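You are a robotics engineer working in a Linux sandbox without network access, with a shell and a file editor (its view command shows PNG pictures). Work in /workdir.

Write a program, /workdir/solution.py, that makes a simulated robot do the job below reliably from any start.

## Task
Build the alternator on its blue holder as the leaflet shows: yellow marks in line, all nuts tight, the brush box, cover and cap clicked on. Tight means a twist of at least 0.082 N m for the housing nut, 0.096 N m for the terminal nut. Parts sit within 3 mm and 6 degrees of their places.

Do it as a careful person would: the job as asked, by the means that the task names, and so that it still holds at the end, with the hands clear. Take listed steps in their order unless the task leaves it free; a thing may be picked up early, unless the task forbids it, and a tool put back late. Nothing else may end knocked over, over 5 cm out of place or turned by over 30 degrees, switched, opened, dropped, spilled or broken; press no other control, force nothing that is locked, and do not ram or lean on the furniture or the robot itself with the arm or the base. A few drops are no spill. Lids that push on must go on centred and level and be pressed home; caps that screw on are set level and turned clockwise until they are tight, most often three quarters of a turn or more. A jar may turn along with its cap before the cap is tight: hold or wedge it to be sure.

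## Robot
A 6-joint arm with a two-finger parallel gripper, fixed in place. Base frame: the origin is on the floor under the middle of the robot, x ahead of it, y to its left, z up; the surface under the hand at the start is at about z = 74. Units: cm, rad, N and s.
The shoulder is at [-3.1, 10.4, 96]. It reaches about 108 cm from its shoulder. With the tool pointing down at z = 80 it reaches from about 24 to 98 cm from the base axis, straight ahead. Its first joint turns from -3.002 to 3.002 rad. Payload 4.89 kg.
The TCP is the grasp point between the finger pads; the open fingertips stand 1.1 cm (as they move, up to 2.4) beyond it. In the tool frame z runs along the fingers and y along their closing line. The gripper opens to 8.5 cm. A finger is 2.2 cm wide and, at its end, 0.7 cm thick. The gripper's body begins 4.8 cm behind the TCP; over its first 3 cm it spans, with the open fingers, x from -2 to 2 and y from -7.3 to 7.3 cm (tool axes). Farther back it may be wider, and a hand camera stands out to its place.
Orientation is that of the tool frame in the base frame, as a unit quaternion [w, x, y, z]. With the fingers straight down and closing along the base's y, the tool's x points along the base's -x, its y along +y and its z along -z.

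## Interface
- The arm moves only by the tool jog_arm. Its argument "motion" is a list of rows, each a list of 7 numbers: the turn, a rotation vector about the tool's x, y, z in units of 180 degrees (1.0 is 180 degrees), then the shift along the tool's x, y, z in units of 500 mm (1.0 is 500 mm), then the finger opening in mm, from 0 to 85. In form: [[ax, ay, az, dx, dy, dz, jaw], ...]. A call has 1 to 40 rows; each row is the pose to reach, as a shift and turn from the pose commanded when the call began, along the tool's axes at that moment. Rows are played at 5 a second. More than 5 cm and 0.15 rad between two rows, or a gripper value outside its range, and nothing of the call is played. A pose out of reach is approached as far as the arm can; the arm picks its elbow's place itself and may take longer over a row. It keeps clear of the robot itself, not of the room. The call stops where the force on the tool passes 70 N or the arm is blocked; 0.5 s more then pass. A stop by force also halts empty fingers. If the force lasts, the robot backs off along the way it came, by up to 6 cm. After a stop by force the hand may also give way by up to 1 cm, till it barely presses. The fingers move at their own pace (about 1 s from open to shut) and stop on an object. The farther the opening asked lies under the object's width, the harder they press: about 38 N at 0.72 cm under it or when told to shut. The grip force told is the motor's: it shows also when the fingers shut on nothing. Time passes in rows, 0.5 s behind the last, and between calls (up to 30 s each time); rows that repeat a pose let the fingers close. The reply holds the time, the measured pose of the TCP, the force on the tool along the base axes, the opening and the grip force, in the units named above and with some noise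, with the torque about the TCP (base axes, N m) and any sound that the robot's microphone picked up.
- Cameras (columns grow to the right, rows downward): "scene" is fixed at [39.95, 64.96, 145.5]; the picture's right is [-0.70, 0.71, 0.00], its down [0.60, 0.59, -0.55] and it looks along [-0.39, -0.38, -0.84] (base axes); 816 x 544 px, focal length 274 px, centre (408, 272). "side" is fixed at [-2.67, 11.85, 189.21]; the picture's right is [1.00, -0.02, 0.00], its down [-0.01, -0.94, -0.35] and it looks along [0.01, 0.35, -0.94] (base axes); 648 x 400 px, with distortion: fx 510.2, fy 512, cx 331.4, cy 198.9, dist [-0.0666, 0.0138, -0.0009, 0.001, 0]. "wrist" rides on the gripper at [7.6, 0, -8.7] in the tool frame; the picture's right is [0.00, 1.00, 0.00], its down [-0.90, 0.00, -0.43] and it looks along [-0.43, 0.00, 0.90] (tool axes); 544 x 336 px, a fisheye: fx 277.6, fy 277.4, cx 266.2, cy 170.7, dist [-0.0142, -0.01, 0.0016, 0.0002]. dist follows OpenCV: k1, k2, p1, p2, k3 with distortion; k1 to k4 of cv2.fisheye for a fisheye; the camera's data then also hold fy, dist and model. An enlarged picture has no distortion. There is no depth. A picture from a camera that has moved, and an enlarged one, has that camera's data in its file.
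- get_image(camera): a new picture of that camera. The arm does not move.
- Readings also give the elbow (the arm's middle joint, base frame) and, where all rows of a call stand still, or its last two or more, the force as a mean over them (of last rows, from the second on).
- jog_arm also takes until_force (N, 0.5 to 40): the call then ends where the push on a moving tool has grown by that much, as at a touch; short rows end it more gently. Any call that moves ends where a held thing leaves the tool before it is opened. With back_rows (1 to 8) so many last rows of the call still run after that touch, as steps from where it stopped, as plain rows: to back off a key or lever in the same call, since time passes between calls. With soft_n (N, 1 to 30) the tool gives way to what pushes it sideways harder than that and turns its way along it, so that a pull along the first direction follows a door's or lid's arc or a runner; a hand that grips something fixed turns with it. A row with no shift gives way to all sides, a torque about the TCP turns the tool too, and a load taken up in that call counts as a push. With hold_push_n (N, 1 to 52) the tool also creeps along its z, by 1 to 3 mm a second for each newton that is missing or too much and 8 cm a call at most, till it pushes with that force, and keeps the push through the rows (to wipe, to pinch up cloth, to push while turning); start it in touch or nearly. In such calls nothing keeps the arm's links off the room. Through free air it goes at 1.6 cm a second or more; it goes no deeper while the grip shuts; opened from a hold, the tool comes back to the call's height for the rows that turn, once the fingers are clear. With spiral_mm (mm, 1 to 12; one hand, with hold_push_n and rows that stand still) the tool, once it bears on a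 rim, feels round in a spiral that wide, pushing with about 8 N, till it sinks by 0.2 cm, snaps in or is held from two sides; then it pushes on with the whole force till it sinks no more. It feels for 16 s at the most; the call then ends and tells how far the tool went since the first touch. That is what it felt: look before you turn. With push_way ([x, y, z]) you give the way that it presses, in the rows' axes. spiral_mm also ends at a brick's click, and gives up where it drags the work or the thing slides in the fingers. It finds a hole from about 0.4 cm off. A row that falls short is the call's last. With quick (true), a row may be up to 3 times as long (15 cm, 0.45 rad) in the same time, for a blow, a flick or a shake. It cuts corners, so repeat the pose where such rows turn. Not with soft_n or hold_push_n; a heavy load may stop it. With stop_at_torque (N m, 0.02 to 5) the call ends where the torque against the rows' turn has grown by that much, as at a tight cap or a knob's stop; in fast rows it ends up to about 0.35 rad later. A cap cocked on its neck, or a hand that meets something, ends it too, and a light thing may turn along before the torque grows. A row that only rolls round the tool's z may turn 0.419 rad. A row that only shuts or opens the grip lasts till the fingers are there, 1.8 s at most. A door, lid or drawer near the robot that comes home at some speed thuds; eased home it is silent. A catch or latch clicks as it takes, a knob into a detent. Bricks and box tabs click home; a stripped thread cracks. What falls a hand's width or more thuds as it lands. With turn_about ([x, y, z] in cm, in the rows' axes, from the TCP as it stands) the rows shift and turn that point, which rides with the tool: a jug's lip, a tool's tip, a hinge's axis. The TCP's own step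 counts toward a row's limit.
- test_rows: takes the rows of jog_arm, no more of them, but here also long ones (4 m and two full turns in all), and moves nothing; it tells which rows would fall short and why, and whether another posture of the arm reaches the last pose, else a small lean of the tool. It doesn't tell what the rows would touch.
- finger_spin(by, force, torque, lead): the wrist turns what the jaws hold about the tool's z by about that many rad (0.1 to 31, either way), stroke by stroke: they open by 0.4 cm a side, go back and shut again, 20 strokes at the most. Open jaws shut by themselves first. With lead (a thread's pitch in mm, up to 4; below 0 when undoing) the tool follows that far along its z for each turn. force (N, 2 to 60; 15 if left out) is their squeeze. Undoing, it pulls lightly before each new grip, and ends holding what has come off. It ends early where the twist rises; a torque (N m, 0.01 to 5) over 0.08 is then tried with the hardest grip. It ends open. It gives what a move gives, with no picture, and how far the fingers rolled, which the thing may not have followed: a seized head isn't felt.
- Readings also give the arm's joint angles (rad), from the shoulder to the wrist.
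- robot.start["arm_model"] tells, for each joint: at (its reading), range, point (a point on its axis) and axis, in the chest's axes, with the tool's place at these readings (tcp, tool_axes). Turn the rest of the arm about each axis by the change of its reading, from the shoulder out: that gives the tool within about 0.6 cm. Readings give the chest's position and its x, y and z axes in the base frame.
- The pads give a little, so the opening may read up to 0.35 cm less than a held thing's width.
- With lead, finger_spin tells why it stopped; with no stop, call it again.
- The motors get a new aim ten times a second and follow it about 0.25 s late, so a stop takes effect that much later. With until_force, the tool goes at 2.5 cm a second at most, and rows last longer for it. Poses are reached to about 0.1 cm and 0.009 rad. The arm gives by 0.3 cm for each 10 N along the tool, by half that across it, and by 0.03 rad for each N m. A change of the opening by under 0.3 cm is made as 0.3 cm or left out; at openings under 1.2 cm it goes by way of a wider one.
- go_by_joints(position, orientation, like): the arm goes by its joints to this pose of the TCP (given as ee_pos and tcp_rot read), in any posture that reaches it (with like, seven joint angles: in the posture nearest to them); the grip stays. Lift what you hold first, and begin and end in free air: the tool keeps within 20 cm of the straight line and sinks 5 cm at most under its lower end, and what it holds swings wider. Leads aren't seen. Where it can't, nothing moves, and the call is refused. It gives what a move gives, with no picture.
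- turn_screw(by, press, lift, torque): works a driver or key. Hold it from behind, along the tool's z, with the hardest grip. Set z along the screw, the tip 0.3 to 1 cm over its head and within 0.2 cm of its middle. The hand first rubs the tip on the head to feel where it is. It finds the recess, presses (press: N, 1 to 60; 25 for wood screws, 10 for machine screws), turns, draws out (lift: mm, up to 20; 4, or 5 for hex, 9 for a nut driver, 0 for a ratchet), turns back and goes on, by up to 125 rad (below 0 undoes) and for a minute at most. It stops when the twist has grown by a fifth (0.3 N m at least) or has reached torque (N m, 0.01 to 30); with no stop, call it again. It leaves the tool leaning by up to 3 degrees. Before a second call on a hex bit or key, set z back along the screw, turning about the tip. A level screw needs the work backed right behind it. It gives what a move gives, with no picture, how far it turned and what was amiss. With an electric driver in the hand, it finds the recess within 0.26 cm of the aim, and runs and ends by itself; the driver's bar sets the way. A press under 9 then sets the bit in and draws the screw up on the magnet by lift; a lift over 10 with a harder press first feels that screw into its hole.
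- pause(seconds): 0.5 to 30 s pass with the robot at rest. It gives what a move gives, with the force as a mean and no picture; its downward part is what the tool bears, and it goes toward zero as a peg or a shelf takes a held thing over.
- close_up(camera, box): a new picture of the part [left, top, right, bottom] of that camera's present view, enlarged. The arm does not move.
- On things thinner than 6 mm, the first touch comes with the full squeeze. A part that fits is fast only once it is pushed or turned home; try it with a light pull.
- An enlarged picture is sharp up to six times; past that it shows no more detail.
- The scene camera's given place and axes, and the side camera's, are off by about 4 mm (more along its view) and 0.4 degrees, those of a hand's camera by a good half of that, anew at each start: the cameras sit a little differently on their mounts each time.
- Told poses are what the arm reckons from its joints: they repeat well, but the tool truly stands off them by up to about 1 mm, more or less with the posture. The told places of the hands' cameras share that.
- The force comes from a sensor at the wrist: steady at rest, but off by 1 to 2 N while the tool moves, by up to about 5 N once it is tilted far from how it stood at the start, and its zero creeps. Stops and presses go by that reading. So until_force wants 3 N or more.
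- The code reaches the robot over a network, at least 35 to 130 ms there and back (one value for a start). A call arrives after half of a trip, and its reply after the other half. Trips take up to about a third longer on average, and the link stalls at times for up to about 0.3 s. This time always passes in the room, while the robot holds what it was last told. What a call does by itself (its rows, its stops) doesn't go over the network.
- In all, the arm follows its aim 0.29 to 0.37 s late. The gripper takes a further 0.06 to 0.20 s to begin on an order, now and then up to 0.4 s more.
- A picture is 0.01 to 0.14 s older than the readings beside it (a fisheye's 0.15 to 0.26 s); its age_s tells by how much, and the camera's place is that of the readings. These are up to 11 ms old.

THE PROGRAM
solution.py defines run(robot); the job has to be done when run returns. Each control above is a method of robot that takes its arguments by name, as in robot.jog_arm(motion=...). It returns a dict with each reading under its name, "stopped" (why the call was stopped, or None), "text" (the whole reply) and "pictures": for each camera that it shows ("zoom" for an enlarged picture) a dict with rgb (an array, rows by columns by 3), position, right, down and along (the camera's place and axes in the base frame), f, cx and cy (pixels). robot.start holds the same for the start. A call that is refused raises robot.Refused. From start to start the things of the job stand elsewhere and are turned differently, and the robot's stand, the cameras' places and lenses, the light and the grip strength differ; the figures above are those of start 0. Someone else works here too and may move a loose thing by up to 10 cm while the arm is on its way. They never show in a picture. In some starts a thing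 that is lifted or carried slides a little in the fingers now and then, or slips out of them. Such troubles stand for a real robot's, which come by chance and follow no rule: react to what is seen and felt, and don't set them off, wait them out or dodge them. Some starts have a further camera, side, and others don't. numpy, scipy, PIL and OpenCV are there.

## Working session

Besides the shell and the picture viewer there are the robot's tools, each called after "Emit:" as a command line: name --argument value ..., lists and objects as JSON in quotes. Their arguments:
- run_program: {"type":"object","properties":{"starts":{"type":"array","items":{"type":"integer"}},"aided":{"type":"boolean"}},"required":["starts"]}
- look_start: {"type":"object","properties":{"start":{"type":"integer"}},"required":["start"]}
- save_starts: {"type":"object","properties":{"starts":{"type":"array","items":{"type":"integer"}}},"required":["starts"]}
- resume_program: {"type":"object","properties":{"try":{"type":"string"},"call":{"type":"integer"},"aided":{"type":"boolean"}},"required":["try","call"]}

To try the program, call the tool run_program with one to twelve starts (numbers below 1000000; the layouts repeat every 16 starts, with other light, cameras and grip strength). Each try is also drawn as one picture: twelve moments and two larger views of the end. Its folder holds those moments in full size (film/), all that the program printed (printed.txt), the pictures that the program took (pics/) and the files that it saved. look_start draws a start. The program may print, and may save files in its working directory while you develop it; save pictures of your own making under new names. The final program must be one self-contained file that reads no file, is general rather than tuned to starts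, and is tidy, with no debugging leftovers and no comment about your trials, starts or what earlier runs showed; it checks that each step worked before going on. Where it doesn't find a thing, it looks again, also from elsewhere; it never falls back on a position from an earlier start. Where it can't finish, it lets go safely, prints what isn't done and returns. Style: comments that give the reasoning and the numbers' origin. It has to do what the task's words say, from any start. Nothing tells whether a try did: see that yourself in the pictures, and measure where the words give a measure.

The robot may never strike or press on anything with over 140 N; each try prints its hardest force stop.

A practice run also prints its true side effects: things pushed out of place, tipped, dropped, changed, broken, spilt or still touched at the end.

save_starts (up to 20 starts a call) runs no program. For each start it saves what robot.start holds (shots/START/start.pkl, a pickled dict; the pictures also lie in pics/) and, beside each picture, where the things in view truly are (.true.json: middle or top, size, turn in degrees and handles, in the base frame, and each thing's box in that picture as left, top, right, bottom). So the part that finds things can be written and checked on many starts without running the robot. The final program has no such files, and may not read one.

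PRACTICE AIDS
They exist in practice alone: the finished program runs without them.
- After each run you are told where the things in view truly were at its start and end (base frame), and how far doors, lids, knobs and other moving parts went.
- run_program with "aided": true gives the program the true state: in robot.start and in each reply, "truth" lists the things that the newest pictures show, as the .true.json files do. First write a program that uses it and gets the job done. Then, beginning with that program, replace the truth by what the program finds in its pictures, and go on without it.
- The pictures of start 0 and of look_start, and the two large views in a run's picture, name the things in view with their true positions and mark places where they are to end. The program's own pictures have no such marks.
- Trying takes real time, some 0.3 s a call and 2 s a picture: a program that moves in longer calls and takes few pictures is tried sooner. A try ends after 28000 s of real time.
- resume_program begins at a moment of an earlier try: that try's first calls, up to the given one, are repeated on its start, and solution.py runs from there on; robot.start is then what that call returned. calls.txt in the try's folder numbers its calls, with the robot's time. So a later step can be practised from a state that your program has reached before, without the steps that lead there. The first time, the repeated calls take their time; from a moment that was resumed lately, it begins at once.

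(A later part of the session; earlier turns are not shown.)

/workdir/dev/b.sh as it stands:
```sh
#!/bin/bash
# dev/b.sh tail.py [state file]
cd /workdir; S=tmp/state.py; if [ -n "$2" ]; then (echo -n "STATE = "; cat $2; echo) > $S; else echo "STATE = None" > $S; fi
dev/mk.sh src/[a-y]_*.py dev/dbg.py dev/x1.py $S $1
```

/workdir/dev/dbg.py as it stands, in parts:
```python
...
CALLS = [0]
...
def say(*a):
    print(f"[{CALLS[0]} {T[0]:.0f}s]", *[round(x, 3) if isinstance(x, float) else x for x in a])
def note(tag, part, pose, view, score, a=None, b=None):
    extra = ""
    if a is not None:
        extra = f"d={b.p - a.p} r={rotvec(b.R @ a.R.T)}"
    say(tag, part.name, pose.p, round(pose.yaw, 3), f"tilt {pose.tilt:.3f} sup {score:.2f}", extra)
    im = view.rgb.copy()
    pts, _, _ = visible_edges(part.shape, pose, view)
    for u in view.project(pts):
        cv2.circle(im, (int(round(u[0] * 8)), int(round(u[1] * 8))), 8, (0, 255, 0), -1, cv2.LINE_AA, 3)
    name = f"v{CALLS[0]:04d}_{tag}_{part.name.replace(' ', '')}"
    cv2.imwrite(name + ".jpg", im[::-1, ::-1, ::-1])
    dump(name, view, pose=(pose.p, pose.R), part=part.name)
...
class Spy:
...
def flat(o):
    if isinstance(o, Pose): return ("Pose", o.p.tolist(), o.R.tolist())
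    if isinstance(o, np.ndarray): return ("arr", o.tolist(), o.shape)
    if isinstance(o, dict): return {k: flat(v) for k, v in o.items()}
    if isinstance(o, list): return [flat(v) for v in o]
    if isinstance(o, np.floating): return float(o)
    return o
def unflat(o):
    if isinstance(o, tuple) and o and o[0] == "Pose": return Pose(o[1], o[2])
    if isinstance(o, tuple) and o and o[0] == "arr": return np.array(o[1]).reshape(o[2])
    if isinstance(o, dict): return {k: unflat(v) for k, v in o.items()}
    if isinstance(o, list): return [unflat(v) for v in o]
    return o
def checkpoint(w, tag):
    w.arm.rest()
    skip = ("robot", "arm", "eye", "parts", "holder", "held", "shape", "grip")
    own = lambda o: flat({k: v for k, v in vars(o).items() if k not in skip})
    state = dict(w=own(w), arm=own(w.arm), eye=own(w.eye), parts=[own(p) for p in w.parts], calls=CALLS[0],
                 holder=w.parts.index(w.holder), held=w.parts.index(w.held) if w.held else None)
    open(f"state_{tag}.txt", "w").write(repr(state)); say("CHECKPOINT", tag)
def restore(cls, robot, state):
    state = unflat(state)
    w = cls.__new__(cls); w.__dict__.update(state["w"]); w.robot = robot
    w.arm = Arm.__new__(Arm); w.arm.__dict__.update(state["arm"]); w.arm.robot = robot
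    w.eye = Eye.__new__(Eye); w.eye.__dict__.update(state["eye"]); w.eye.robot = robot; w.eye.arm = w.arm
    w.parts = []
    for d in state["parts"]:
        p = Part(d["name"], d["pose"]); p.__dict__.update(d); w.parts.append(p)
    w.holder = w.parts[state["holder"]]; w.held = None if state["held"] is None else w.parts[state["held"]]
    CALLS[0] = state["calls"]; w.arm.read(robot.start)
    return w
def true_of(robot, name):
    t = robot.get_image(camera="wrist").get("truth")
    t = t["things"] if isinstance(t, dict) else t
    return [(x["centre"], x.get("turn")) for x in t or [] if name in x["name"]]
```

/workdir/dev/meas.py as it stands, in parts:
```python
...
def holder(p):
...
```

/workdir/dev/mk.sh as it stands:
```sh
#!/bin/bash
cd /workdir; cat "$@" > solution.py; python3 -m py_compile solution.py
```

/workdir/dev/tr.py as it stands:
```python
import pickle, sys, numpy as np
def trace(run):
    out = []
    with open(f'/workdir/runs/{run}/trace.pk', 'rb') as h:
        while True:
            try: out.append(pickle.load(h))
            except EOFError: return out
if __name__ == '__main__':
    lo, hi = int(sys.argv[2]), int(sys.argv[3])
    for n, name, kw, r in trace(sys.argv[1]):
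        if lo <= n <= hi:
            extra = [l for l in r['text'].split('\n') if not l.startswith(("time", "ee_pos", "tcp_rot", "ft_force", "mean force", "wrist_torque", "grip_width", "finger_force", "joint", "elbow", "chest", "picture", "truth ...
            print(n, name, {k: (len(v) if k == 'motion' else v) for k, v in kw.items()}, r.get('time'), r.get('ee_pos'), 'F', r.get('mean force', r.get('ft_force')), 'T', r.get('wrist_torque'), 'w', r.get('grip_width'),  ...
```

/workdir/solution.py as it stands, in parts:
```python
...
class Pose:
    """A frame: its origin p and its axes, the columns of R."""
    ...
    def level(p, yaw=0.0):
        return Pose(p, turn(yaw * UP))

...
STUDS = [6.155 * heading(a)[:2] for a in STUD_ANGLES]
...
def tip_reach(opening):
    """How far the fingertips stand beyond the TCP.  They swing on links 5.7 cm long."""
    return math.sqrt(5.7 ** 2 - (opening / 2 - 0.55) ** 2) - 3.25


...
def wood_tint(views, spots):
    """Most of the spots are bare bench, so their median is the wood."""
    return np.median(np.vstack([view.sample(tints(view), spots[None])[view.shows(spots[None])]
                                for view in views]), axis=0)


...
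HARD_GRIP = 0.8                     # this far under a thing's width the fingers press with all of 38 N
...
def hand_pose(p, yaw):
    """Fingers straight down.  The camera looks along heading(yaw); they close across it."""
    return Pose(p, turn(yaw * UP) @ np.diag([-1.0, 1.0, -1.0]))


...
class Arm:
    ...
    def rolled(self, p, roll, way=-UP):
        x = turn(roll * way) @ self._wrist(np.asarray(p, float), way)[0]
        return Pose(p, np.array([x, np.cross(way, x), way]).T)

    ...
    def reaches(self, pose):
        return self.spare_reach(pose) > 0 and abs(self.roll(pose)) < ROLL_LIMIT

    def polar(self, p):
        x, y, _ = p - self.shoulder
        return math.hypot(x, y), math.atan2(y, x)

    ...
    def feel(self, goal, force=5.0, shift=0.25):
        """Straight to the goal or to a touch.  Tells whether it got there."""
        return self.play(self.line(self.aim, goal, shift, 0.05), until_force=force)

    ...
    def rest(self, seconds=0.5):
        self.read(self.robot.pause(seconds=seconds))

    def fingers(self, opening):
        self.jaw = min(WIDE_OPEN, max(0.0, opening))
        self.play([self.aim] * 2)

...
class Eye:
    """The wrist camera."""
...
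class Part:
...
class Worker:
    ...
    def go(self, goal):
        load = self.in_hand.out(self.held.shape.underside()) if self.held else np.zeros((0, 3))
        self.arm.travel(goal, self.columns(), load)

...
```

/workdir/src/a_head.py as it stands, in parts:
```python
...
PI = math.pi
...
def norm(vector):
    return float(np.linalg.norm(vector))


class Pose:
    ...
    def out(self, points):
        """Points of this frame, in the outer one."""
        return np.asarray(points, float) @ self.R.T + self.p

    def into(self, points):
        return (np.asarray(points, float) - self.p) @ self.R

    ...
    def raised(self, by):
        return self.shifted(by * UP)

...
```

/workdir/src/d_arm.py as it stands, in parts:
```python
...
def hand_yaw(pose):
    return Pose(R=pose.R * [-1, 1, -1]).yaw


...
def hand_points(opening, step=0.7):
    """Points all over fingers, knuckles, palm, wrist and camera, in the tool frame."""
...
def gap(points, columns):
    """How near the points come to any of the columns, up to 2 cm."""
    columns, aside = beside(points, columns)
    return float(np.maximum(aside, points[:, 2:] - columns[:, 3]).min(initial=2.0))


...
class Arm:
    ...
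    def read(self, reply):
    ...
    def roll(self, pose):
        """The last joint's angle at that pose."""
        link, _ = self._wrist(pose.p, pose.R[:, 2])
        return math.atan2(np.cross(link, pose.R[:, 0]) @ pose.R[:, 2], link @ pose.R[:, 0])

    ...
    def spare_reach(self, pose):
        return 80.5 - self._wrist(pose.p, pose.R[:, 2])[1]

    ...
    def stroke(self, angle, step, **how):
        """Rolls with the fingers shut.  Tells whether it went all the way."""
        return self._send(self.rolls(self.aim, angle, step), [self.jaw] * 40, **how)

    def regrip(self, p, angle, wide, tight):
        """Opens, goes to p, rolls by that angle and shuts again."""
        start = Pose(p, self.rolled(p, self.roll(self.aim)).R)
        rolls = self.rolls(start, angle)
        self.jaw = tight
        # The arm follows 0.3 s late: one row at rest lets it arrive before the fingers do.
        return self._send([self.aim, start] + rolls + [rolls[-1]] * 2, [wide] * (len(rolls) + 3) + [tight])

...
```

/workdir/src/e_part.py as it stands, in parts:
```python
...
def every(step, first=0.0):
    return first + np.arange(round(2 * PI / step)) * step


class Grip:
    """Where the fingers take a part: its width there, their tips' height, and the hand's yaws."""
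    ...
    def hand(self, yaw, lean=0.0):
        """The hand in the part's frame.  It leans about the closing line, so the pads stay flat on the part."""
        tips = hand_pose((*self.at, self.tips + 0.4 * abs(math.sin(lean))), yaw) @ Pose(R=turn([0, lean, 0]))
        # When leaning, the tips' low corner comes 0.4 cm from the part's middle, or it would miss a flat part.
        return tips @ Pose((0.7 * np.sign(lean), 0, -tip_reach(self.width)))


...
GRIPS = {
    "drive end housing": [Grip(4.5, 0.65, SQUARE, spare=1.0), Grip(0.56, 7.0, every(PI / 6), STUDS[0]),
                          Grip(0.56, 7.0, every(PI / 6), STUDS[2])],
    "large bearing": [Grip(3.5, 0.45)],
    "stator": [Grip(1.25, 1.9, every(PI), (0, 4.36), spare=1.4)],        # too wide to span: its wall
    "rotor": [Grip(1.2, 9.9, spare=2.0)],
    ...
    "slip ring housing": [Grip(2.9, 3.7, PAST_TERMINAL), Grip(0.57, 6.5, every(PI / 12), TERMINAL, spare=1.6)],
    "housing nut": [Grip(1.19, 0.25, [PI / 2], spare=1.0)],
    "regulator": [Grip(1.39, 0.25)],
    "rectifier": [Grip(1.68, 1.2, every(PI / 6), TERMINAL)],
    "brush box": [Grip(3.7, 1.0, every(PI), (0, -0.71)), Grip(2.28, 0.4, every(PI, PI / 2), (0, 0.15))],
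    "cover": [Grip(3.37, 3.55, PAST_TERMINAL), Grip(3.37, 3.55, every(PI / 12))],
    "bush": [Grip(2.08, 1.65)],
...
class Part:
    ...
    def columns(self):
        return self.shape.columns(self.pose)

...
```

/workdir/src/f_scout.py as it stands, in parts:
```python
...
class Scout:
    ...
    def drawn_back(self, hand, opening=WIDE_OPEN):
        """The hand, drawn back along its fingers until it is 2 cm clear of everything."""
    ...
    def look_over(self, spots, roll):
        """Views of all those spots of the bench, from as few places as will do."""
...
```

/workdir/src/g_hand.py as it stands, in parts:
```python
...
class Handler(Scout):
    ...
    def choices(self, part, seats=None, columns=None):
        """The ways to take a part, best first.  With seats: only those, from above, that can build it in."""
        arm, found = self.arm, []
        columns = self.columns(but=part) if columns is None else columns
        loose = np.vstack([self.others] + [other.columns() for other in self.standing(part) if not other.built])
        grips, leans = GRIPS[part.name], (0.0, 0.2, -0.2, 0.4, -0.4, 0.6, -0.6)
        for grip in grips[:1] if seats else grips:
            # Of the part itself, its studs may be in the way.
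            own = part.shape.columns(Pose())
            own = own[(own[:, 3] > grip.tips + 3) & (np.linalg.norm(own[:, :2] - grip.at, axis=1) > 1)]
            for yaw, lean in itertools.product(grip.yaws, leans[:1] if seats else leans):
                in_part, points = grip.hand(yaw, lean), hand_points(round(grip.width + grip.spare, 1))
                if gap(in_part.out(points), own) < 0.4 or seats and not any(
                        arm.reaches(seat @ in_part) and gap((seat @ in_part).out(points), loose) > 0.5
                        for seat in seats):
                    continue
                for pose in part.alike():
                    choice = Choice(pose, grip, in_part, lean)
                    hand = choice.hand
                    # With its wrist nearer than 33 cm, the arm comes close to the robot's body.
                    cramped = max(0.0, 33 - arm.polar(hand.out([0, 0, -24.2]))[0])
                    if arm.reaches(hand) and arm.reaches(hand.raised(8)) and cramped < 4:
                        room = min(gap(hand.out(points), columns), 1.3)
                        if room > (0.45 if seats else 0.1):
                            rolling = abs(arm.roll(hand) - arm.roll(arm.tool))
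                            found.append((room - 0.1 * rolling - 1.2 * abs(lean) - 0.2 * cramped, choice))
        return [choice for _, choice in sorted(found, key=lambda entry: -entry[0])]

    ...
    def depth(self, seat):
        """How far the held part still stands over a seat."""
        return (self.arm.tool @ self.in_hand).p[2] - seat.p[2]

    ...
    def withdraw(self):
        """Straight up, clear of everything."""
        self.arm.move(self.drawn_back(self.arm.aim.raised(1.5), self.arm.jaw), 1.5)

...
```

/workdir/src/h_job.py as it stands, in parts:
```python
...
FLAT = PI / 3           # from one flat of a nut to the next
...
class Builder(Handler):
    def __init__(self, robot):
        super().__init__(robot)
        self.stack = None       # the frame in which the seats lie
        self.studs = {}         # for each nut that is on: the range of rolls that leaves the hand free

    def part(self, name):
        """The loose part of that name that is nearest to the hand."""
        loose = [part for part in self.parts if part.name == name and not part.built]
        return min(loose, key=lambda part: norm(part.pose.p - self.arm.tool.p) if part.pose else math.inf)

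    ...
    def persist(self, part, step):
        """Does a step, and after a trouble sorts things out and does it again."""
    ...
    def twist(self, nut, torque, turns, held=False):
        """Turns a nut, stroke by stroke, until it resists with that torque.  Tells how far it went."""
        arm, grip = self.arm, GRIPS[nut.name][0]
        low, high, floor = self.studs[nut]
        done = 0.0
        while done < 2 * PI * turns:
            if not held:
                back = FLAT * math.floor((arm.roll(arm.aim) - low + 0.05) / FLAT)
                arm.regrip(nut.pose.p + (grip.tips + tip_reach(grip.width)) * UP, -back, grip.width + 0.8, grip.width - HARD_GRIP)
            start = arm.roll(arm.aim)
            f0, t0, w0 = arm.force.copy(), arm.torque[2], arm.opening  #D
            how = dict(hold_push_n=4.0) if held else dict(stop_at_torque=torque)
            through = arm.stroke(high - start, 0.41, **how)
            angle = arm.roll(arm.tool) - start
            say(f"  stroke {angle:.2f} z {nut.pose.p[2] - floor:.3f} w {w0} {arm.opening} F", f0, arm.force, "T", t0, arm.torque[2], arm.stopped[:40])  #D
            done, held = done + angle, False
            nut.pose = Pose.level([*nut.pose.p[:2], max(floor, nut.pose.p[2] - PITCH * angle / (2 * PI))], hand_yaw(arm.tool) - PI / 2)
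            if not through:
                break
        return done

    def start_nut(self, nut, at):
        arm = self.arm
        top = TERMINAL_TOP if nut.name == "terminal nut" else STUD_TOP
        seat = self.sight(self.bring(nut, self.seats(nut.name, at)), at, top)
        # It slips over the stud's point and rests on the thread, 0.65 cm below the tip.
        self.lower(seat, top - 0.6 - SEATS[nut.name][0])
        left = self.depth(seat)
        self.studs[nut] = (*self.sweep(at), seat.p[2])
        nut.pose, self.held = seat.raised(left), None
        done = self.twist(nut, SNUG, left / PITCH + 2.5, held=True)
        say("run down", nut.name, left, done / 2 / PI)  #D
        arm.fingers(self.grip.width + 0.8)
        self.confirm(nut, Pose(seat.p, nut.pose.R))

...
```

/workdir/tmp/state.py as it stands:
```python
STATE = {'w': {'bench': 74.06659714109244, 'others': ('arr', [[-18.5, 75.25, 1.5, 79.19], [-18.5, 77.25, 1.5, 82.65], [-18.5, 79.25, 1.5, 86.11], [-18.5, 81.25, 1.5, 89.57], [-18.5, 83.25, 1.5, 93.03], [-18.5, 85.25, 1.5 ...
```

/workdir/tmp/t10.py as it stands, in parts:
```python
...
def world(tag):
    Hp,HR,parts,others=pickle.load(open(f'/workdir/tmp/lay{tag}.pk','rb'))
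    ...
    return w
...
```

```bash
cd /workdir && python3 - <<'EOF'
s=open('src/e_part.py').read()
s=s.replace('''Grip(2.28, 0.4, every(PI, PI / 2), (0, 0.15))],''','''
                  Grip(2.28, 0.4, np.add.outer(every(PI, PI / 2), [-0.4, -0.2, 0, 0.2, 0.4]).ravel(), spare=1.0)],''').replace("(0, -0.71)), \n","(0, -0.71)),\n")
s=s.replace('''[Grip(1.19, 0.25, [PI / 2], spare=1.0)]''','''[Grip(1.19, 0.25, [PI / 2], spare=1.0), Grip(1.19, 0.65, [PI / 2], spare=0.8)]''')
open('src/e_part.py','w').write(s)
EOF
cat > tmp/t11.py <<'EOF'
__name__='x'
exec(open('/workdir/tmp/t10.py').read())
w=world(31); p=w.part('brush box'); cols=w.columns(but=p); a=w.arm
print(w.stack.into(p.pose.p), p.pose.yaw-w.stack.yaw)
o=w.stack.into(np.c_[w.others[:,:2],w.others[:,3]]); print('leaflet x max',o[(o[:,1]>18)&(o[:,1]<33)&(o[:,0]<30)][:,0].max(),'wall y',o[(o[:,0]>23)&(o[:,0]<35)&(o[:,1]>25)][:,1].min())
g=GRIPS['brush box'][1]
for yaw in g.yaws:
    for lean in (.4,.6,.75,.9,-.4,-.6,-.75,-.9):
        h=p.pose@g.hand(yaw,lean)
        if a.spare_reach(h)>-3: print(f"yaw {yaw:.2f} lean {lean} spare {a.spare_reach(h):.1f} {a.spare_reach(h.raised(8)):.1f} roll {a.roll(h):.2f} room {gap(h.out(hand_points(3.3)),cols):.2f} low {h.out(hand_points(3.3))[hand_points(3.3)[:,2]<-2][:,2].min()-74:.1f}")
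w=world(29); p=[p for p in w.parts if p.name=='housing nut' and norm(w.stack.into(p.pose.p)-[11,0,0])<2][0]; print(w.stack.into(p.pose.p))
for c in w.choices(p)[:4]: print(c.lean,c.grip.tips,gap(c.hand.out(hand_points(c.wide)),w.columns(but=p)))
EOF
python3 tmp/t11.py
```

```text
[24.16 32.53 -0.  ] 0.9991987149634955
leaflet x max 19.49999999961775 wall y 36.49999999956402
yaw 1.17 lean -0.4 spare 1.2 0.7 roll -0.97 room -0.66 low 4.2
yaw 1.17 lean -0.6 spare 3.9 3.7 roll -0.97 room -0.09 low 2.7
yaw 1.17 lean -0.75 spare 5.4 5.6 roll -0.95 room 0.62 low 0.6
yaw 1.17 lean -0.9 spare 6.3 6.8 roll -0.91 room 1.18 low -1.5
yaw 1.37 lean -0.4 spare -0.3 -0.9 roll -1.19 room -0.65 low 4.2
yaw 1.37 lean -0.6 spare 1.8 1.5 roll -1.21 room 0.20 low 2.7
yaw 1.37 lean -0.75 spare 3.0 2.9 roll -1.21 room 0.72 low 0.6
yaw 1.37 lean -0.9 spare 3.7 4.0 roll -1.20 room 0.90 low -1.5
yaw 1.57 lean -0.4 spare -2.1 -2.7 roll -1.41 room -0.65 low 4.2
yaw 1.57 lean -0.6 spare -0.8 -1.2 roll -1.46 room -0.64 low 2.7
yaw 1.57 lean -0.75 spare -0.1 -0.3 roll -1.49 room -0.19 low 0.6
yaw 1.57 lean -0.9 spare 0.3 0.4 roll -1.52 room 0.36 low -1.5
yaw 4.31 lean 0.4 spare 1.2 0.7 roll 2.17 room -0.66 low 4.2
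yaw 4.31 lean 0.6 spare 3.9 3.7 roll 2.17 room -0.60 low 3.6
yaw 4.31 lean 0.75 spare 5.4 5.6 roll 2.19 room 0.46 low 3.0
yaw 4.31 lean 0.9 spare 6.3 6.8 roll 2.23 room 1.18 low 2.4
yaw 4.51 lean 0.4 spare -0.3 -0.9 roll 1.95 room -0.65 low 4.2
yaw 4.51 lean 0.6 spare 1.8 1.5 roll 1.93 room -0.54 low 3.6
yaw 4.51 lean 0.75 spare 3.0 2.9 roll 1.93 room 0.06 low 3.0
yaw 4.51 lean 0.9 spare 3.7 4.0 roll 1.94 room 0.90 low 2.4
yaw 4.71 lean 0.4 spare -2.1 -2.7 roll 1.73 room -0.65 low 4.2
yaw 4.71 lean 0.6 spare -0.8 -1.2 roll 1.69 room -0.64 low 3.6
yaw 4.71 lean 0.75 spare -0.1 -0.3 roll 1.65 room -0.19 low 3.0
yaw 4.71 lean 0.9 spare 0.3 0.4 roll 1.62 room 0.36 low 2.4
[10.8   0.43 -0.  ]
0.2 0.65 0.22200381934593716
-0.2 0.65 0.23337487394792078
0.2 0.65 0.23337487394792078
0.4 0.65 0.2817420982734262
```

```bash
cd /workdir && python3 - <<'EOF'
s=open('src/g_hand.py').read()
s=s.replace("(0.0, 0.2, -0.2, 0.4, -0.4, 0.6, -0.6)","(0.0, 0.2, -0.2, 0.4, -0.4, 0.6, -0.6, 0.85, -0.85)")
s=s.replace('''                if gap(in_part.out(points), own) < 0.4 or seats and not any(
                        arm.reaches(seat @ in_part) and gap((seat @ in_part).out(points), loose) > 0.5
                        for seat in seats):
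                    continue
''','''                if gap(in_part.out(points), own) < 0.4 or in_part.out(points[points[:, 2] < -2])[:, 2].min() < 1.5:
                    continue
                if seats and not any(arm.reaches(seat @ in_part) and gap((seat @ in_part).out(points), loose) > 0.5
                                     for seat in seats):
                    continue
''').replace("# Of the part itself, its studs may be in the way.","# Of the part itself, its studs may be in the way; and knuckles and camera must clear the bench.")
open('src/g_hand.py','w').write(s)
s=open('src/h_job.py').read()
s=s.replace("        self.studs = {}         # for each nut that is on: the range of rolls that leaves the hand free\n","")
s=s.replace("low, high, floor = self.studs[nut]","low, high, floor = nut.thread").replace("self.studs[nut] = (","nut.thread = (")
open('src/h_job.py','w').write(s)
s=open('dev/dbg.py').read()
s=s.replace("def note(tag, part, pose, view, score, a=None, b=None):","def note(tag, part, pose, view, score, a=None, b=None, quiet=False):")
s=s.replace('''    say(tag, part.name, pose.p, round''','''    if not quiet: say(tag, part.name, pose.p, round''')
a=s.index('def checkpoint'); b=s.index('def true_of')
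s=s[:a]+'''def checkpoint(w, tag):
    w.arm.rest()
    skip = ("robot", "arm", "eye", "parts", "holder", "held", "shape", "grip")
    own = lambda o: flat({k: v for k, v in vars(o).items() if k not in skip})
    state = dict(w=own(w), arm=own(w.arm), eye=own(w.eye), parts=[own(p) for p in w.parts], calls=CALLS[0], holder=own(w.holder),
                 held=w.parts.index(w.held) if w.held else None, grip=GRIPS[w.held.name].index(w.grip) if w.held else None)
    open(f"state_{CALLS[0]:04d}_{tag.replace(' ', '')}.txt", "w").write(repr(state))
def restore(cls, robot, state):
    state = unflat(state)
    w = cls.__new__(cls); w.__dict__.update(state["w"]); w.robot = robot
    w.arm = Arm.__new__(Arm); w.arm.__dict__.update(state["arm"]); w.arm.robot = robot
    w.eye = Eye.__new__(Eye); w.eye.__dict__.update(state["eye"]); w.eye.robot = robot; w.eye.arm = w.arm
    def make(d):
        p = Part(d["name"]); p.__dict__.update(d); return p
    w.parts = [make(d) for d in state["parts"]]
    w.holder = w.parts.pop(state["holder"]) if isinstance(state["holder"], int) else make(state["holder"])
    w.held = None if state["held"] is None else w.parts[state["held"]]
    w.grip = w.held and GRIPS[w.held.name][state["grip"]]
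    CALLS[0] = state["calls"]; w.arm.read(robot.start)
    return w
def st(w, tag, seat=None):
    a = w.arm
    say(tag, "depth %.3f" % w.depth(seat) if seat and w.held else "", "tips %.3f" % (a.tool.p[2] - tip_reach(a.opening) - w.bench), "F", a.force, "T", a.torque, "w", a.opening, a.stopped[:30], a.heard)
def B(w, name): return next(p for p in w.parts if p.name == name and p.built)
'''+s[b:]
s=s.replace('''    if isinstance(o, list): return [flat(v) for v in o]
''','''    if isinstance(o, (list, tuple)): return [flat(v) for v in o]
''')
open('dev/dbg.py','w').write(s)
open('dev/b.sh','w').write('''#!/bin/bash
# dev/b.sh tail.py [state file]
cd /workdir; S=tmp/state.py; if [ -n "$2" ]; then (echo -n "STATE = "; cat $2; echo) > $S; else echo "STATE = None" > $S; fi
dev/mk.sh src/[a-y]_*.py dev/dbg.py $S $1; python3 -m py_compile solution.py
''')
EOF
cat > dev/r1.py <<'EOF'
def curve(w, nut, upto, step=0.12, limit=14):
    a = w.arm; grip = GRIPS[nut.name][0]; low, high, floor = nut.thread
    hand = hand_pose([*nut.pose.p[:2], floor + grip.tips + tip_reach(grip.width)], nut.pose.yaw + PI / 2)
    r = a.roll(hand); r -= FLAT * math.floor((r - max(low, -1.0) + 0.05) / FLAT); hand = a.rolled(hand.p, r)
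    a.jaw = grip.width + 0.8; w.go(w.drawn_back(hand, a.jaw)); a.feel(hand, 6, 0.45); z = a.torque[2]; a.fingers(grip.width - HARD_GRIP)
    log = [(round(a.roll(a.tool), 2), z, a.torque[2])]
    for k in range(limit):
        if a.roll(a.aim) + step > high + .05: a.regrip(hand.p, -FLAT * math.floor((a.roll(a.aim) - low + step + .05) / FLAT), grip.width + .8, grip.width - HARD_GRIP); log.append("re")
        a.stroke(step, 0.41); log.append((float(a.torque[2]), a.opening) if a.opening > grip.width + .02 else float(a.torque[2]))
        if a.torque[2] > upto: break
    say("curve", *log, a.force); nut.pose = Pose.level(nut.pose.p, hand_yaw(a.tool) - PI / 2); a.fingers(grip.width + .8); w.withdraw()
def run(robot):
    robot = Spy(robot); w = restore(Builder, robot, STATE); a = w.arm; w.holder.built = True
    sr = B(w, "slip ring housing"); w.stack = Pose.level([*sr.pose.p[:2], w.bench], sr.pose.yaw)
    spots = w.holder.pose.out([(x, y, 0) for x in range(-45, 46, 3) for y in range(-28, 31, 3)]); w.spots = spots[[24 < a.polar(spot)[0] < 104 for spot in spots]]
    views = w.look_over(w.holder.pose.out([(x, y, 0) for x in (25, 35) for y in (0, 10)]), 1.3); w.wood = wood_tint(views, w.spots)
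    nuts = []
    for k in (0, 2, 1, 3):
        nut = w.part("housing nut"); w.persist(nut, lambda: w.start_nut(nut, STUDS[k])); nuts.append(nut)
    checkpoint(w, "snug")
    for _ in range(2):
        for nut in nuts: curve(w, nut, 0.17)
    checkpoint(w, "tight")
EOF
dev/b.sh dev/r1.py runs/015_start0/state_sr.txt
```

```text
(no output)
```

Emit:
resume_program --try "015_start0" --call 188 --aided true

```text
start 0: the program crashed; ended at 717 s after 257 calls; force stops 0; side effects: none; picture: runs/021_start0/film.png
truly, at the start (base frame, cm): drive end housing middle [1.6, 38.5, 78.9], turned 67.0 degrees; large bearing middle [8.3, 68.2, 74.5], turned 77.0 degrees; wound stator middle [-17.7, 52.4, 76.2], turned 0.0 degrees; small rotor middle [-31.0, 52.9, 80.9], turned -44.0 degrees; small bearing middle [33.8, 35.9, 74.4], turned 52.0 degrees; bearing sleeve middle [-11.9, 36.3, 74.5], turned 49.0 degrees; slip ring housing middle [-37.2, 73.3, 79.0], turned -137.0 degrees; small rectifier middle [28.1, 54.9, 75.0], turned -149.0 degrees; blue regulator middle [15.6, 44.1, 75.0], turned 48.0 degrees; terminal bush middle [12.7, 58.7, 75.2], turned -32.0 degrees; housing nut middle [17.0, 33.1, 74.5], turned 56.0 degrees; housing nut middle [15.8, 50.9, 74.5], turned 43.0 degrees; housing nut middle [35.4, 74.1, 74.5], turned -45.0 degrees; housing nut middle [25.9, 47.2, 74.5], turned -178.0 degrees; brush box middle [37.9, 61.5, 75.0], turned -144.0 degrees; end cover middle [32.4, 83.1, 76.3], turned 171.0 degrees
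truly, at the end (base frame, cm): drive end housing middle [2.8, 56.7, 82.5], turned 0.0 degrees; wound stator middle [2.6, 56.6, 81.8], turned 0.0 degrees; small rotor middle [2.5, 56.7, 81.9], turned -64.0 degrees; slip ring housing middle [2.6, 56.7, 87.5], turned 0.0 degrees; small rectifier middle [28.1, 54.9, 75.0], turned -149.0 degrees; blue regulator middle [15.6, 44.1, 75.0], turned 48.0 degrees; terminal bush middle [12.7, 58.7, 75.2], turned -32.0 degrees; housing nut middle [5.5, 43.7, 74.5], turned 76.0 degrees; housing nut middle [-2.3, 52.9, 86.6], turned -141.0 degrees; housing nut middle [35.4, 74.1, 74.5], turned -45.0 degrees; brush box middle [37.9, 61.5, 75.0], turned -144.0 degrees; end cover middle [32.4, 83.1, 76.3], turned 171.0 degrees; terminal nut middle [19.8, 53.9, 74.4], turned 24.0 degrees; terminal cap middle [28.0, 40.5, 74.7], turned 24.0 degrees; wooden rotor block middle [-14.9, 66.2, 76.2], turned 0.0 degrees; alternator leaflet middle [1.5, 82.8, 87.3], turned 2.0 degrees
32] [ 0.008 -0.012 -0.   ] lean 0.0
[355 625s] grip housing nut [ 5.576 43.787 74.057] -0.77 tilt 0.001 sup 1.00 d=[ 0.036 -0.014  0.023] r=[-0.001 -0.    -0.004]
Trying again: there is no way for the arm.
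[366 633s] hand housing nut [ 5.493 43.764 77.065] -0.77 tilt 0.001 sup 0.99 d=[0. 0. 0.] r=[0. 0. 0.]
[368 637s] set down housing nut [ 5.545 43.769 74.067] -0.012
[375 643s] look housing nut [ 5.6   43.754 74.081] 0.281 tilt 0.000 sup 0.92 
[379 651s] gripped housing nut 1.19 [-0.45  0.13 -0.11] [-0.    -0.024 -0.021] lean 0.0
[380 651s] grip housing nut [ 5.562 43.699 74.038] -0.761 tilt 0.000 sup 1.00 d=[ 0.066 -0.01   0.043] r=[-0.    -0.    -0.005]
Trying again: there is no way for the arm.
[391 658s] hand housing nut [ 5.535 43.81  77.06 ] -0.761 tilt 0.001 sup 0.99 d=[0. 0. 0.] r=[0. 0. 0.]
[393 662s] set down housing nut [ 5.545 43.769 74.067] -0.006
[400 668s] look housing nut [ 5.552 43.85  74.082] 0.284 tilt 0.000 sup 0.86 
[404 677s] gripped housing nut 1.19 [-0.06  0.16  0.06] [-0.012  0.03   0.008] lean 0.0
[405 677s] grip housing nut [ 5.488 43.846 74.053] -0.759 tilt 0.000 sup 0.99 d=[0.047 0.043 0.028] r=[ 0.    -0.    -0.005]
Trying again: there is no way for the arm.
[416 684s] hand housing nut [ 5.564 43.798 77.043] -0.759 tilt 0.000 sup 0.99 d=[0. 0. 0.] r=[0. 0. 0.]
[418 688s] set down housing nut [ 5.545 43.769 74.067] -0.064
[425 694s] look housing nut [ 5.577 43.845 74.082] 0.285 tilt 0.000 sup 0.90 
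[429 703s] gripped housing nut 1.19 [ 0.16  0.19 -0.46] [-0.007  0.005 -0.011] lean 0.0
[430 703s] grip housing nut [ 5.508 43.817 74.04 ] -0.758 tilt 0.000 sup 1.00 d=[0.068 0.03  0.042] r=[-0.    -0.    -0.005]
Trying again: there is no way for the arm.
[441 710s] hand housing nut [ 5.61  43.784 77.1  ] -0.758 tilt 0.000 sup 1.00 d=[0. 0. 0.] r=[0. 0. 0.]
[443 715s] set down housing nut [ 5.545 43.769 74.067] -0.027
Traceback (most recent call last):
  File "solution.py", line 1854, in run
    nut = w.part("housing nut"); w.persist(nut, lambda: w.start_nut(nut, STUDS[k])); nuts.append(nut)
                                 ~~~~~~~~~^^^^^^^^^^^^^^^^^^^^^^^^^^^^^^^^^^^^^^^^^
  File "solution.py", line 1578, in persist
    raise GiveUp(f"the {part.name} would not go in")
<run_path>.GiveUp: the housing nut would not go in
```

```bash
cd /workdir; cat runs/021_start0/printed.txt | cut -c1-220 | tail -120; python3 dev/tr.py 021_start0 350 370 | cut -c1-400
```

```text
[197 340s] look housing nut [25.9   47.227 74.142] 0.042 tilt 0.000 sup 0.95 
[201 346s] gripped housing nut 1.19 [ 0.1  -0.28 -0.2 ] [-0.01   0.033  0.018] lean 0.0
[202 346s] grip housing nut [25.888 47.327 74.095] -2.05 tilt 0.001 sup 0.97 d=[0.057 0.084 0.047] r=[ 0.    -0.001 -0.003]
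Trying again: there is no way for the arm.
[213 354s] hand housing nut [35.527 46.84  77.082] -2.212 tilt 0.004 sup 0.97 d=[0. 0. 0.] r=[0. 0. 0.]
[215 359s] set down housing nut [35.536 46.864 74.067] 0.066
[220 365s] look housing nut [35.572 46.826 74.14 ] 0.921 tilt 0.000 sup 0.95 
[223 372s] gripped housing nut 1.19 [ 0.2   0.09 -0.59] [-0.022  0.004 -0.04 ] lean 0.0
[224 372s] grip housing nut [35.55  46.884 74.099] -2.215 tilt 0.000 sup 0.97 d=[0.052 0.032 0.041] r=[ 0.     0.    -0.006]
[228 383s] hand housing nut [ 6.928 61.078 90.022] 2.416 tilt 0.002 sup 0.98 d=[0. 0. 0.] r=[0. 0. 0.]
[230 384s] stud stud [ 6.907 61.03  87.467] 0.0 tilt 0.000 sup 0.98 d=[-0.054 -0.054  0.   ] r=[-0. -0.  0.]
[232 388s] lowered depth 0.655 tips 12.924 F [-0.1 -0.1  0.3] T [-0.01 -0.03  0.02] w 1.19 stopped in row 6: the force on 
[233 391s]   stroke 5.29 z 0.655 w 1.19 1.19 F [-0.1 -0.1  0.3] [ 0.3 -0.5  2.7] T 0.02 0.03 
[235 400s]   stroke 5.25 z 0.550 w 1.19 1.19 F [-0.16 -0.2  -0.23] [-0.6  0.  -0.7] T 0.01 0.03 
[237 409s]   stroke 5.23 z 0.445 w 1.19 1.19 F [ 0.11 -0.17 -0.54] [ 0.1  0.1 -2.5] T 0.01 0.01 
[239 420s]   stroke 5.23 z 0.341 w 1.19 1.19 F [ 0.21 -0.17 -0.05] [-0.2  0.2 -0.3] T 0.01 0.01 
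[241 429s]   stroke 5.24 z 0.237 w 1.19 1.19 F [-0.16 -0.25 -0.17] [ 0.   0.2 -0.4] T 0.02 0.0 
[243 438s]   stroke 5.23 z 0.133 w 1.19 1.19 F [0.33 0.18 0.32] [ 0.2  0.  -0.8] T 0.01 0.0 
[245 448s]   stroke 5.24 z 0.029 w 1.19 1.19 F [-0.36 -0.39 -0.19] [-0.2  0.2 -2.8] T 0.02 0.0 
[247 456s]   stroke 1.75 z 0.000 w 1.19 1.19 F [ 0.13 -0.24 -0.22] [ 0.   0.6 -0.4] T 0.02 -0.05 stopped in row 6: the torque grew by the
[247 456s] run down housing nut 0.655 6.122
[255 464s] CONFIRM housing nut [ 4.412  4.299 12.069] off [0.021 0.02  0.047] tilt 0.004 yaw 0.001 sup 0.90
[259 468s] look housing nut [15.755 51.004 74.089] 0.752 tilt 0.000 sup 0.97 
[263 474s] gripped housing nut 1.19 [ 0.26 -0.59  0.  ] [ 0.025 -0.004  0.041] lean 0.0
[264 474s] grip housing nut [15.824 50.977 74.044] 0.758 tilt 0.000 sup 0.99 d=[ 0.068 -0.032  0.045] r=[-0.     0.    -0.006]
[269 481s] hand housing nut [-2.176 53.003 90.055] 2.553 tilt 0.004 sup 0.95 d=[0. 0. 0.] r=[0. 0. 0.]
[271 482s] stud stud [-2.298 52.88  87.467] -0.0 tilt 0.000 sup 0.83 d=[-0.079 -0.036  0.   ] r=[ 0. -0. -0.]
[273 486s] lowered depth 0.599 tips 12.974 F [-0.2  0.3  0.4] T [ 0.02 -0.06  0.03] w 1.19 stopped in row 7: the force on 
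[274 490s]   stroke 5.29 z 0.599 w 1.19 1.19 F [-0.2  0.3  0.4] [1.9 2.  2.7] T 0.03 0.02 
[276 498s]   stroke 5.24 z 0.493 w 1.19 1.19 F [ 0.08 -0.5  -0.4 ] [ 1.8 -2.3 -0.6] T 0.03 0.02 
[278 509s]   stroke 5.24 z 0.389 w 1.19 1.19 F [-1.06  0.5  -0.63] [-1.4  2.3 -0.6] T 0.01 0.03 
[280 518s]   stroke 5.24 z 0.285 w 1.19 1.19 F [-0.03 -0.24 -0.52] [-0.4  0.8 -3.4] T 0.02 0.0 
[282 528s]   stroke 5.24 z 0.181 w 1.19 1.19 F [-0.93  0.03  0.02] [-0.3  0.9 -0.5] T 0.02 0.03 
[284 537s]   stroke 5.24 z 0.076 w 1.19 1.19 F [-0.5  -0.12 -0.39] [-1.8  2.5 -0.5] T 0.02 0.03 
[286 548s]   stroke 4.95 z 0.000 w 1.19 1.19 F [-0.97  1.06 -0.47] [-0.5 -0.9 -0.8] T 0.01 -0.01 stopped in row 13: the torque grew by th
[286 548s] run down housing nut 0.599 5.799
[295 557s] CONFIRM housing nut [-4.829 -3.823 12.017] off [ 0.011  0.018 -0.   ] tilt 0.004 yaw 0.001 sup 0.87
[300 562s] look housing nut [17.016 33.14  74.124] -0.069 tilt 0.000 sup 0.96 
[304 568s] gripped housing nut 1.19 [-0.05 -0.29 -0.08] [0.034 0.01  0.016] lean 0.0
[305 568s] grip housing nut [17.063 33.199 74.077] 3.065 tilt 0.001 sup 0.98 d=[0.063 0.042 0.047] r=[-0.001  0.     0.007]
Trying again: there is no way for the arm.
[316 578s] hand housing nut [ 5.53  43.757 77.111] -2.884 tilt 0.003 sup 0.96 d=[0. 0. 0.] r=[0. 0. 0.]
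[318 581s] set down housing nut [ 5.545 43.769 74.067] 0.985
[325 591s] look housing nut [ 5.515 43.753 74.085] 0.275 tilt 0.000 sup 0.97 
[329 599s] gripped housing nut 1.19 [-0.27  0.37 -0.55] [ 0.025 -0.003 -0.055] lean 0.0
[330 599s] grip housing nut [ 5.49  43.749 74.075] -0.767 tilt 0.000 sup 1.00 d=[0.021 0.015 0.01 ] r=[-0.     0.    -0.005]
Trying again: there is no way for the arm.
[341 607s] hand housing nut [ 5.505 43.714 77.039] -0.767 tilt 0.002 sup 1.00 d=[0. 0. 0.] r=[0. 0. 0.]
[343 611s] set down housing nut [ 5.545 43.769 74.067] -0.018
[350 617s] look housing nut [ 5.592 43.822 74.08 ] 0.273 tilt 0.000 sup 0.90 
[354 625s] gripped housing nut 1.19 [-0.43 -0.1  -0.32] [ 0.008 -0.012 -0.   ] lean 0.0
[355 625s] grip housing nut [ 5.576 43.787 74.057] -0.77 tilt 0.001 sup 1.00 d=[ 0.036 -0.014  0.023] r=[-0.001 -0.    -0.004]
Trying again: there is no way for the arm.
[366 633s] hand housing nut [ 5.493 43.764 77.065] -0.77 tilt 0.001 sup 0.99 d=[0. 0. 0.] r=[0. 0. 0.]
[368 637s] set down housing nut [ 5.545 43.769 74.067] -0.012
[375 643s] look housing nut [ 5.6   43.754 74.081] 0.281 tilt 0.000 sup 0.92 
[379 651s] gripped housing nut 1.19 [-0.45  0.13 -0.11] [-0.    -0.024 -0.021] lean 0.0
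[380 651s] grip housing nut [ 5.562 43.699 74.038] -0.761 tilt 0.000 sup 1.00 d=[ 0.066 -0.01   0.043] r=[-0.    -0.    -0.005]
Trying again: there is no way for the arm.
[391 658s] hand housing nut [ 5.535 43.81  77.06 ] -0.761 tilt 0.001 sup 0.99 d=[0. 0. 0.] r=[0. 0. 0.]
[393 662s] set down housing nut [ 5.545 43.769 74.067] -0.006
[400 668s] look housing nut [ 5.552 43.85  74.082] 0.284 tilt 0.000 sup 0.86 
[404 677s] gripped housing nut 1.19 [-0.06  0.16  0.06] [-0.012  0.03   0.008] lean 0.0
[405 677s] grip housing nut [ 5.488 43.846 74.053] -0.759 tilt 0.000 sup 0.99 d=[0.047 0.043 0.028] r=[ 0.    -0.    -0.005]
Trying again: there is no way for the arm.
[416 684s] hand housing nut [ 5.564 43.798 77.043] -0.759 tilt 0.000 sup 0.99 d=[0. 0. 0.] r=[0. 0. 0.]
[418 688s] set down housing nut [ 5.545 43.769 74.067] -0.064
[425 694s] look housing nut [ 5.577 43.845 74.082] 0.285 tilt 0.000 sup 0.90 
[429 703s] gripped housing nut 1.19 [ 0.16  0.19 -0.46] [-0.007  0.005 -0.011] lean 0.0
[430 703s] grip housing nut [ 5.508 43.817 74.04 ] -0.758 tilt 0.000 sup 1.00 d=[0.068 0.03  0.042] r=[-0.    -0.    -0.005]
Trying again: there is no way for the arm.
[441 710s] hand housing nut [ 5.61  43.784 77.1  ] -0.758 tilt 0.000 sup 1.00 d=[0. 0. 0.] r=[0. 0. 0.]
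[443 715s] set down housing nut [ 5.545 43.769 74.067] -0.027
Traceback (most recent call last):
  File "solution.py", line 1854, in run
    nut = w.part("housing nut"); w.persist(nut, lambda: w.start_nut(nut, STUDS[k])); nuts.append(nut)
                                 ~~~~~~~~~^^^^^^^^^^^^^^^^^^^^^^^^^^^^^^^^^^^^^^^^^
  File "solution.py", line 1578, in persist
    raise GiveUp(f"the {part.name} would not go in")
<run_path>.GiveUp: the housing nut would not go in
350 close_up {'camera': 'wrist', 'box': [220, 18, 310, 109]} None None F None T None w None j7 0 
351 test_rows {'motion': 6} None None F None T None w None j7 0 every row is in reach
352 jog_arm {'motion': 6} 619.7 [5.6, 43.82, 83.28] F [-0.5, 0.2, -0.3] T [-0.01, -0.08, 0.01] w 2.23 j7 0.473 
353 jog_arm {'motion': 15, 'until_force': 6.0} 623.4 [5.6, 43.82, 76.78] F [-0.4, -0.1, -0.6] T [0.03, -0.07, 0.04] w 2.23 j7 0.473 
354 jog_arm {'motion': 2} 625.0 [5.6, 43.81, 76.78] F [-0.43, -0.1, -0.32] T [0.02, -0.11, 0.04] w 1.19 j7 0.473 
355 close_up {'camera': 'wrist', 'box': [221, 172, 311, 262]} None None F None T None w None j7 0 
356 jog_arm {'motion': 7} 627.2 [5.61, 43.81, 83.27] F [-0.1, 0.2, -0.9] T [-0.01, -0.02, 0.01] w 1.19 j7 0.473 
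357 test_rows {'motion': 28} None None F None T None w None j7 0 would fall short: row 26, 27, 28 (row 26: joint 6 at its end (1 is at the shoulder); short by 0.2 cm and 0.698 rad; another posture of the arm reaches the last pose)
358 test_rows {'motion': 29} None None F None T None w None j7 0 would fall short: row 27, 28, 29 (row 27: joint 6 at its end (1 is at the shoulder); short by 0.2 cm and 0.698 rad; another posture of the arm reaches the last pose)
359 test_rows {'motion': 34} None None F None T None w None j7 0 would fall short: row 32, 33, 34 (row 32: joint 6 at its end (1 is at the shoulder); short by 0.2 cm and 0.698 rad; another posture of the arm reaches the last pose)
360 test_rows {'motion': 30} None None F None T None w None j7 0 would fall short: row 28, 29, 30 (row 28: joint 6 at its end (1 is at the shoulder); short by 0.2 cm and 0.698 rad; another posture of the arm reaches the last pose)
361 pause {'seconds': 1.0} 629.2 [5.61, 43.81, 83.25] F [-0.15, 0.18, -0.89] T [-0.02, -0.04, 0.01] w 1.19 j7 0.473 
362 jog_arm {'motion': 1} 630.1 [5.6, 43.8, 84.27] F [0.1, -0.5, -1.2] T [0.08, 0.01, -0.01] w 1.19 j7 0.473 
363 test_rows {'motion': 3} None None F None T None w None j7 0 every row is in reach
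364 jog_arm {'motion': 4} 631.6 [5.54, 43.77, 79.78] F [-0.3, 0.1, 0.0] T [-0.01, -0.04, 0.01] w 1.19 j7 0.473 
365 pause {'seconds': 0.5} 632.7 [5.55, 43.77, 79.79] F [-0.23, 0.1, -0.11] T [0.0, -0.04, 0.01] w 1.19 j7 0.473 
366 close_up {'camera': 'wrist', 'box': [220, 171, 311, 261]} None None F None T None w None j7 0 
367 jog_arm {'motion': 2} 633.9 [5.62, 43.75, 78.39] F [0.0, 0.1, -0.1] T [0.02, -0.01, 0.02] w 1.19 j7 0.471 
368 jog_arm {'motion': 11, 'until_force': 4.0} 636.6 [5.61, 43.74, 76.78] F [-0.2, 0.0, -0.1] T [0.0, -0.05, 0.01] w 1.19 j7 0.471 stopped in row 10: the force on the tool changed by as much as was asked; the commanded pose now lies on the row's line, as far along as the tool got
369 jog_arm {'motion': 2} 637.9 [5.61, 43.74, 76.77] F [-0.17, -0.02, -0.2] T [0.01, -0.04, 0.01] w 2.23 j7 0.471 
370 jog_arm {'motion': 5} 639.5 [5.59, 43.79, 83.28] F [-0.1, 0.0, -0.5] T [0.0, -0.02, 0.0] w 2.23 j7 0.473 
```

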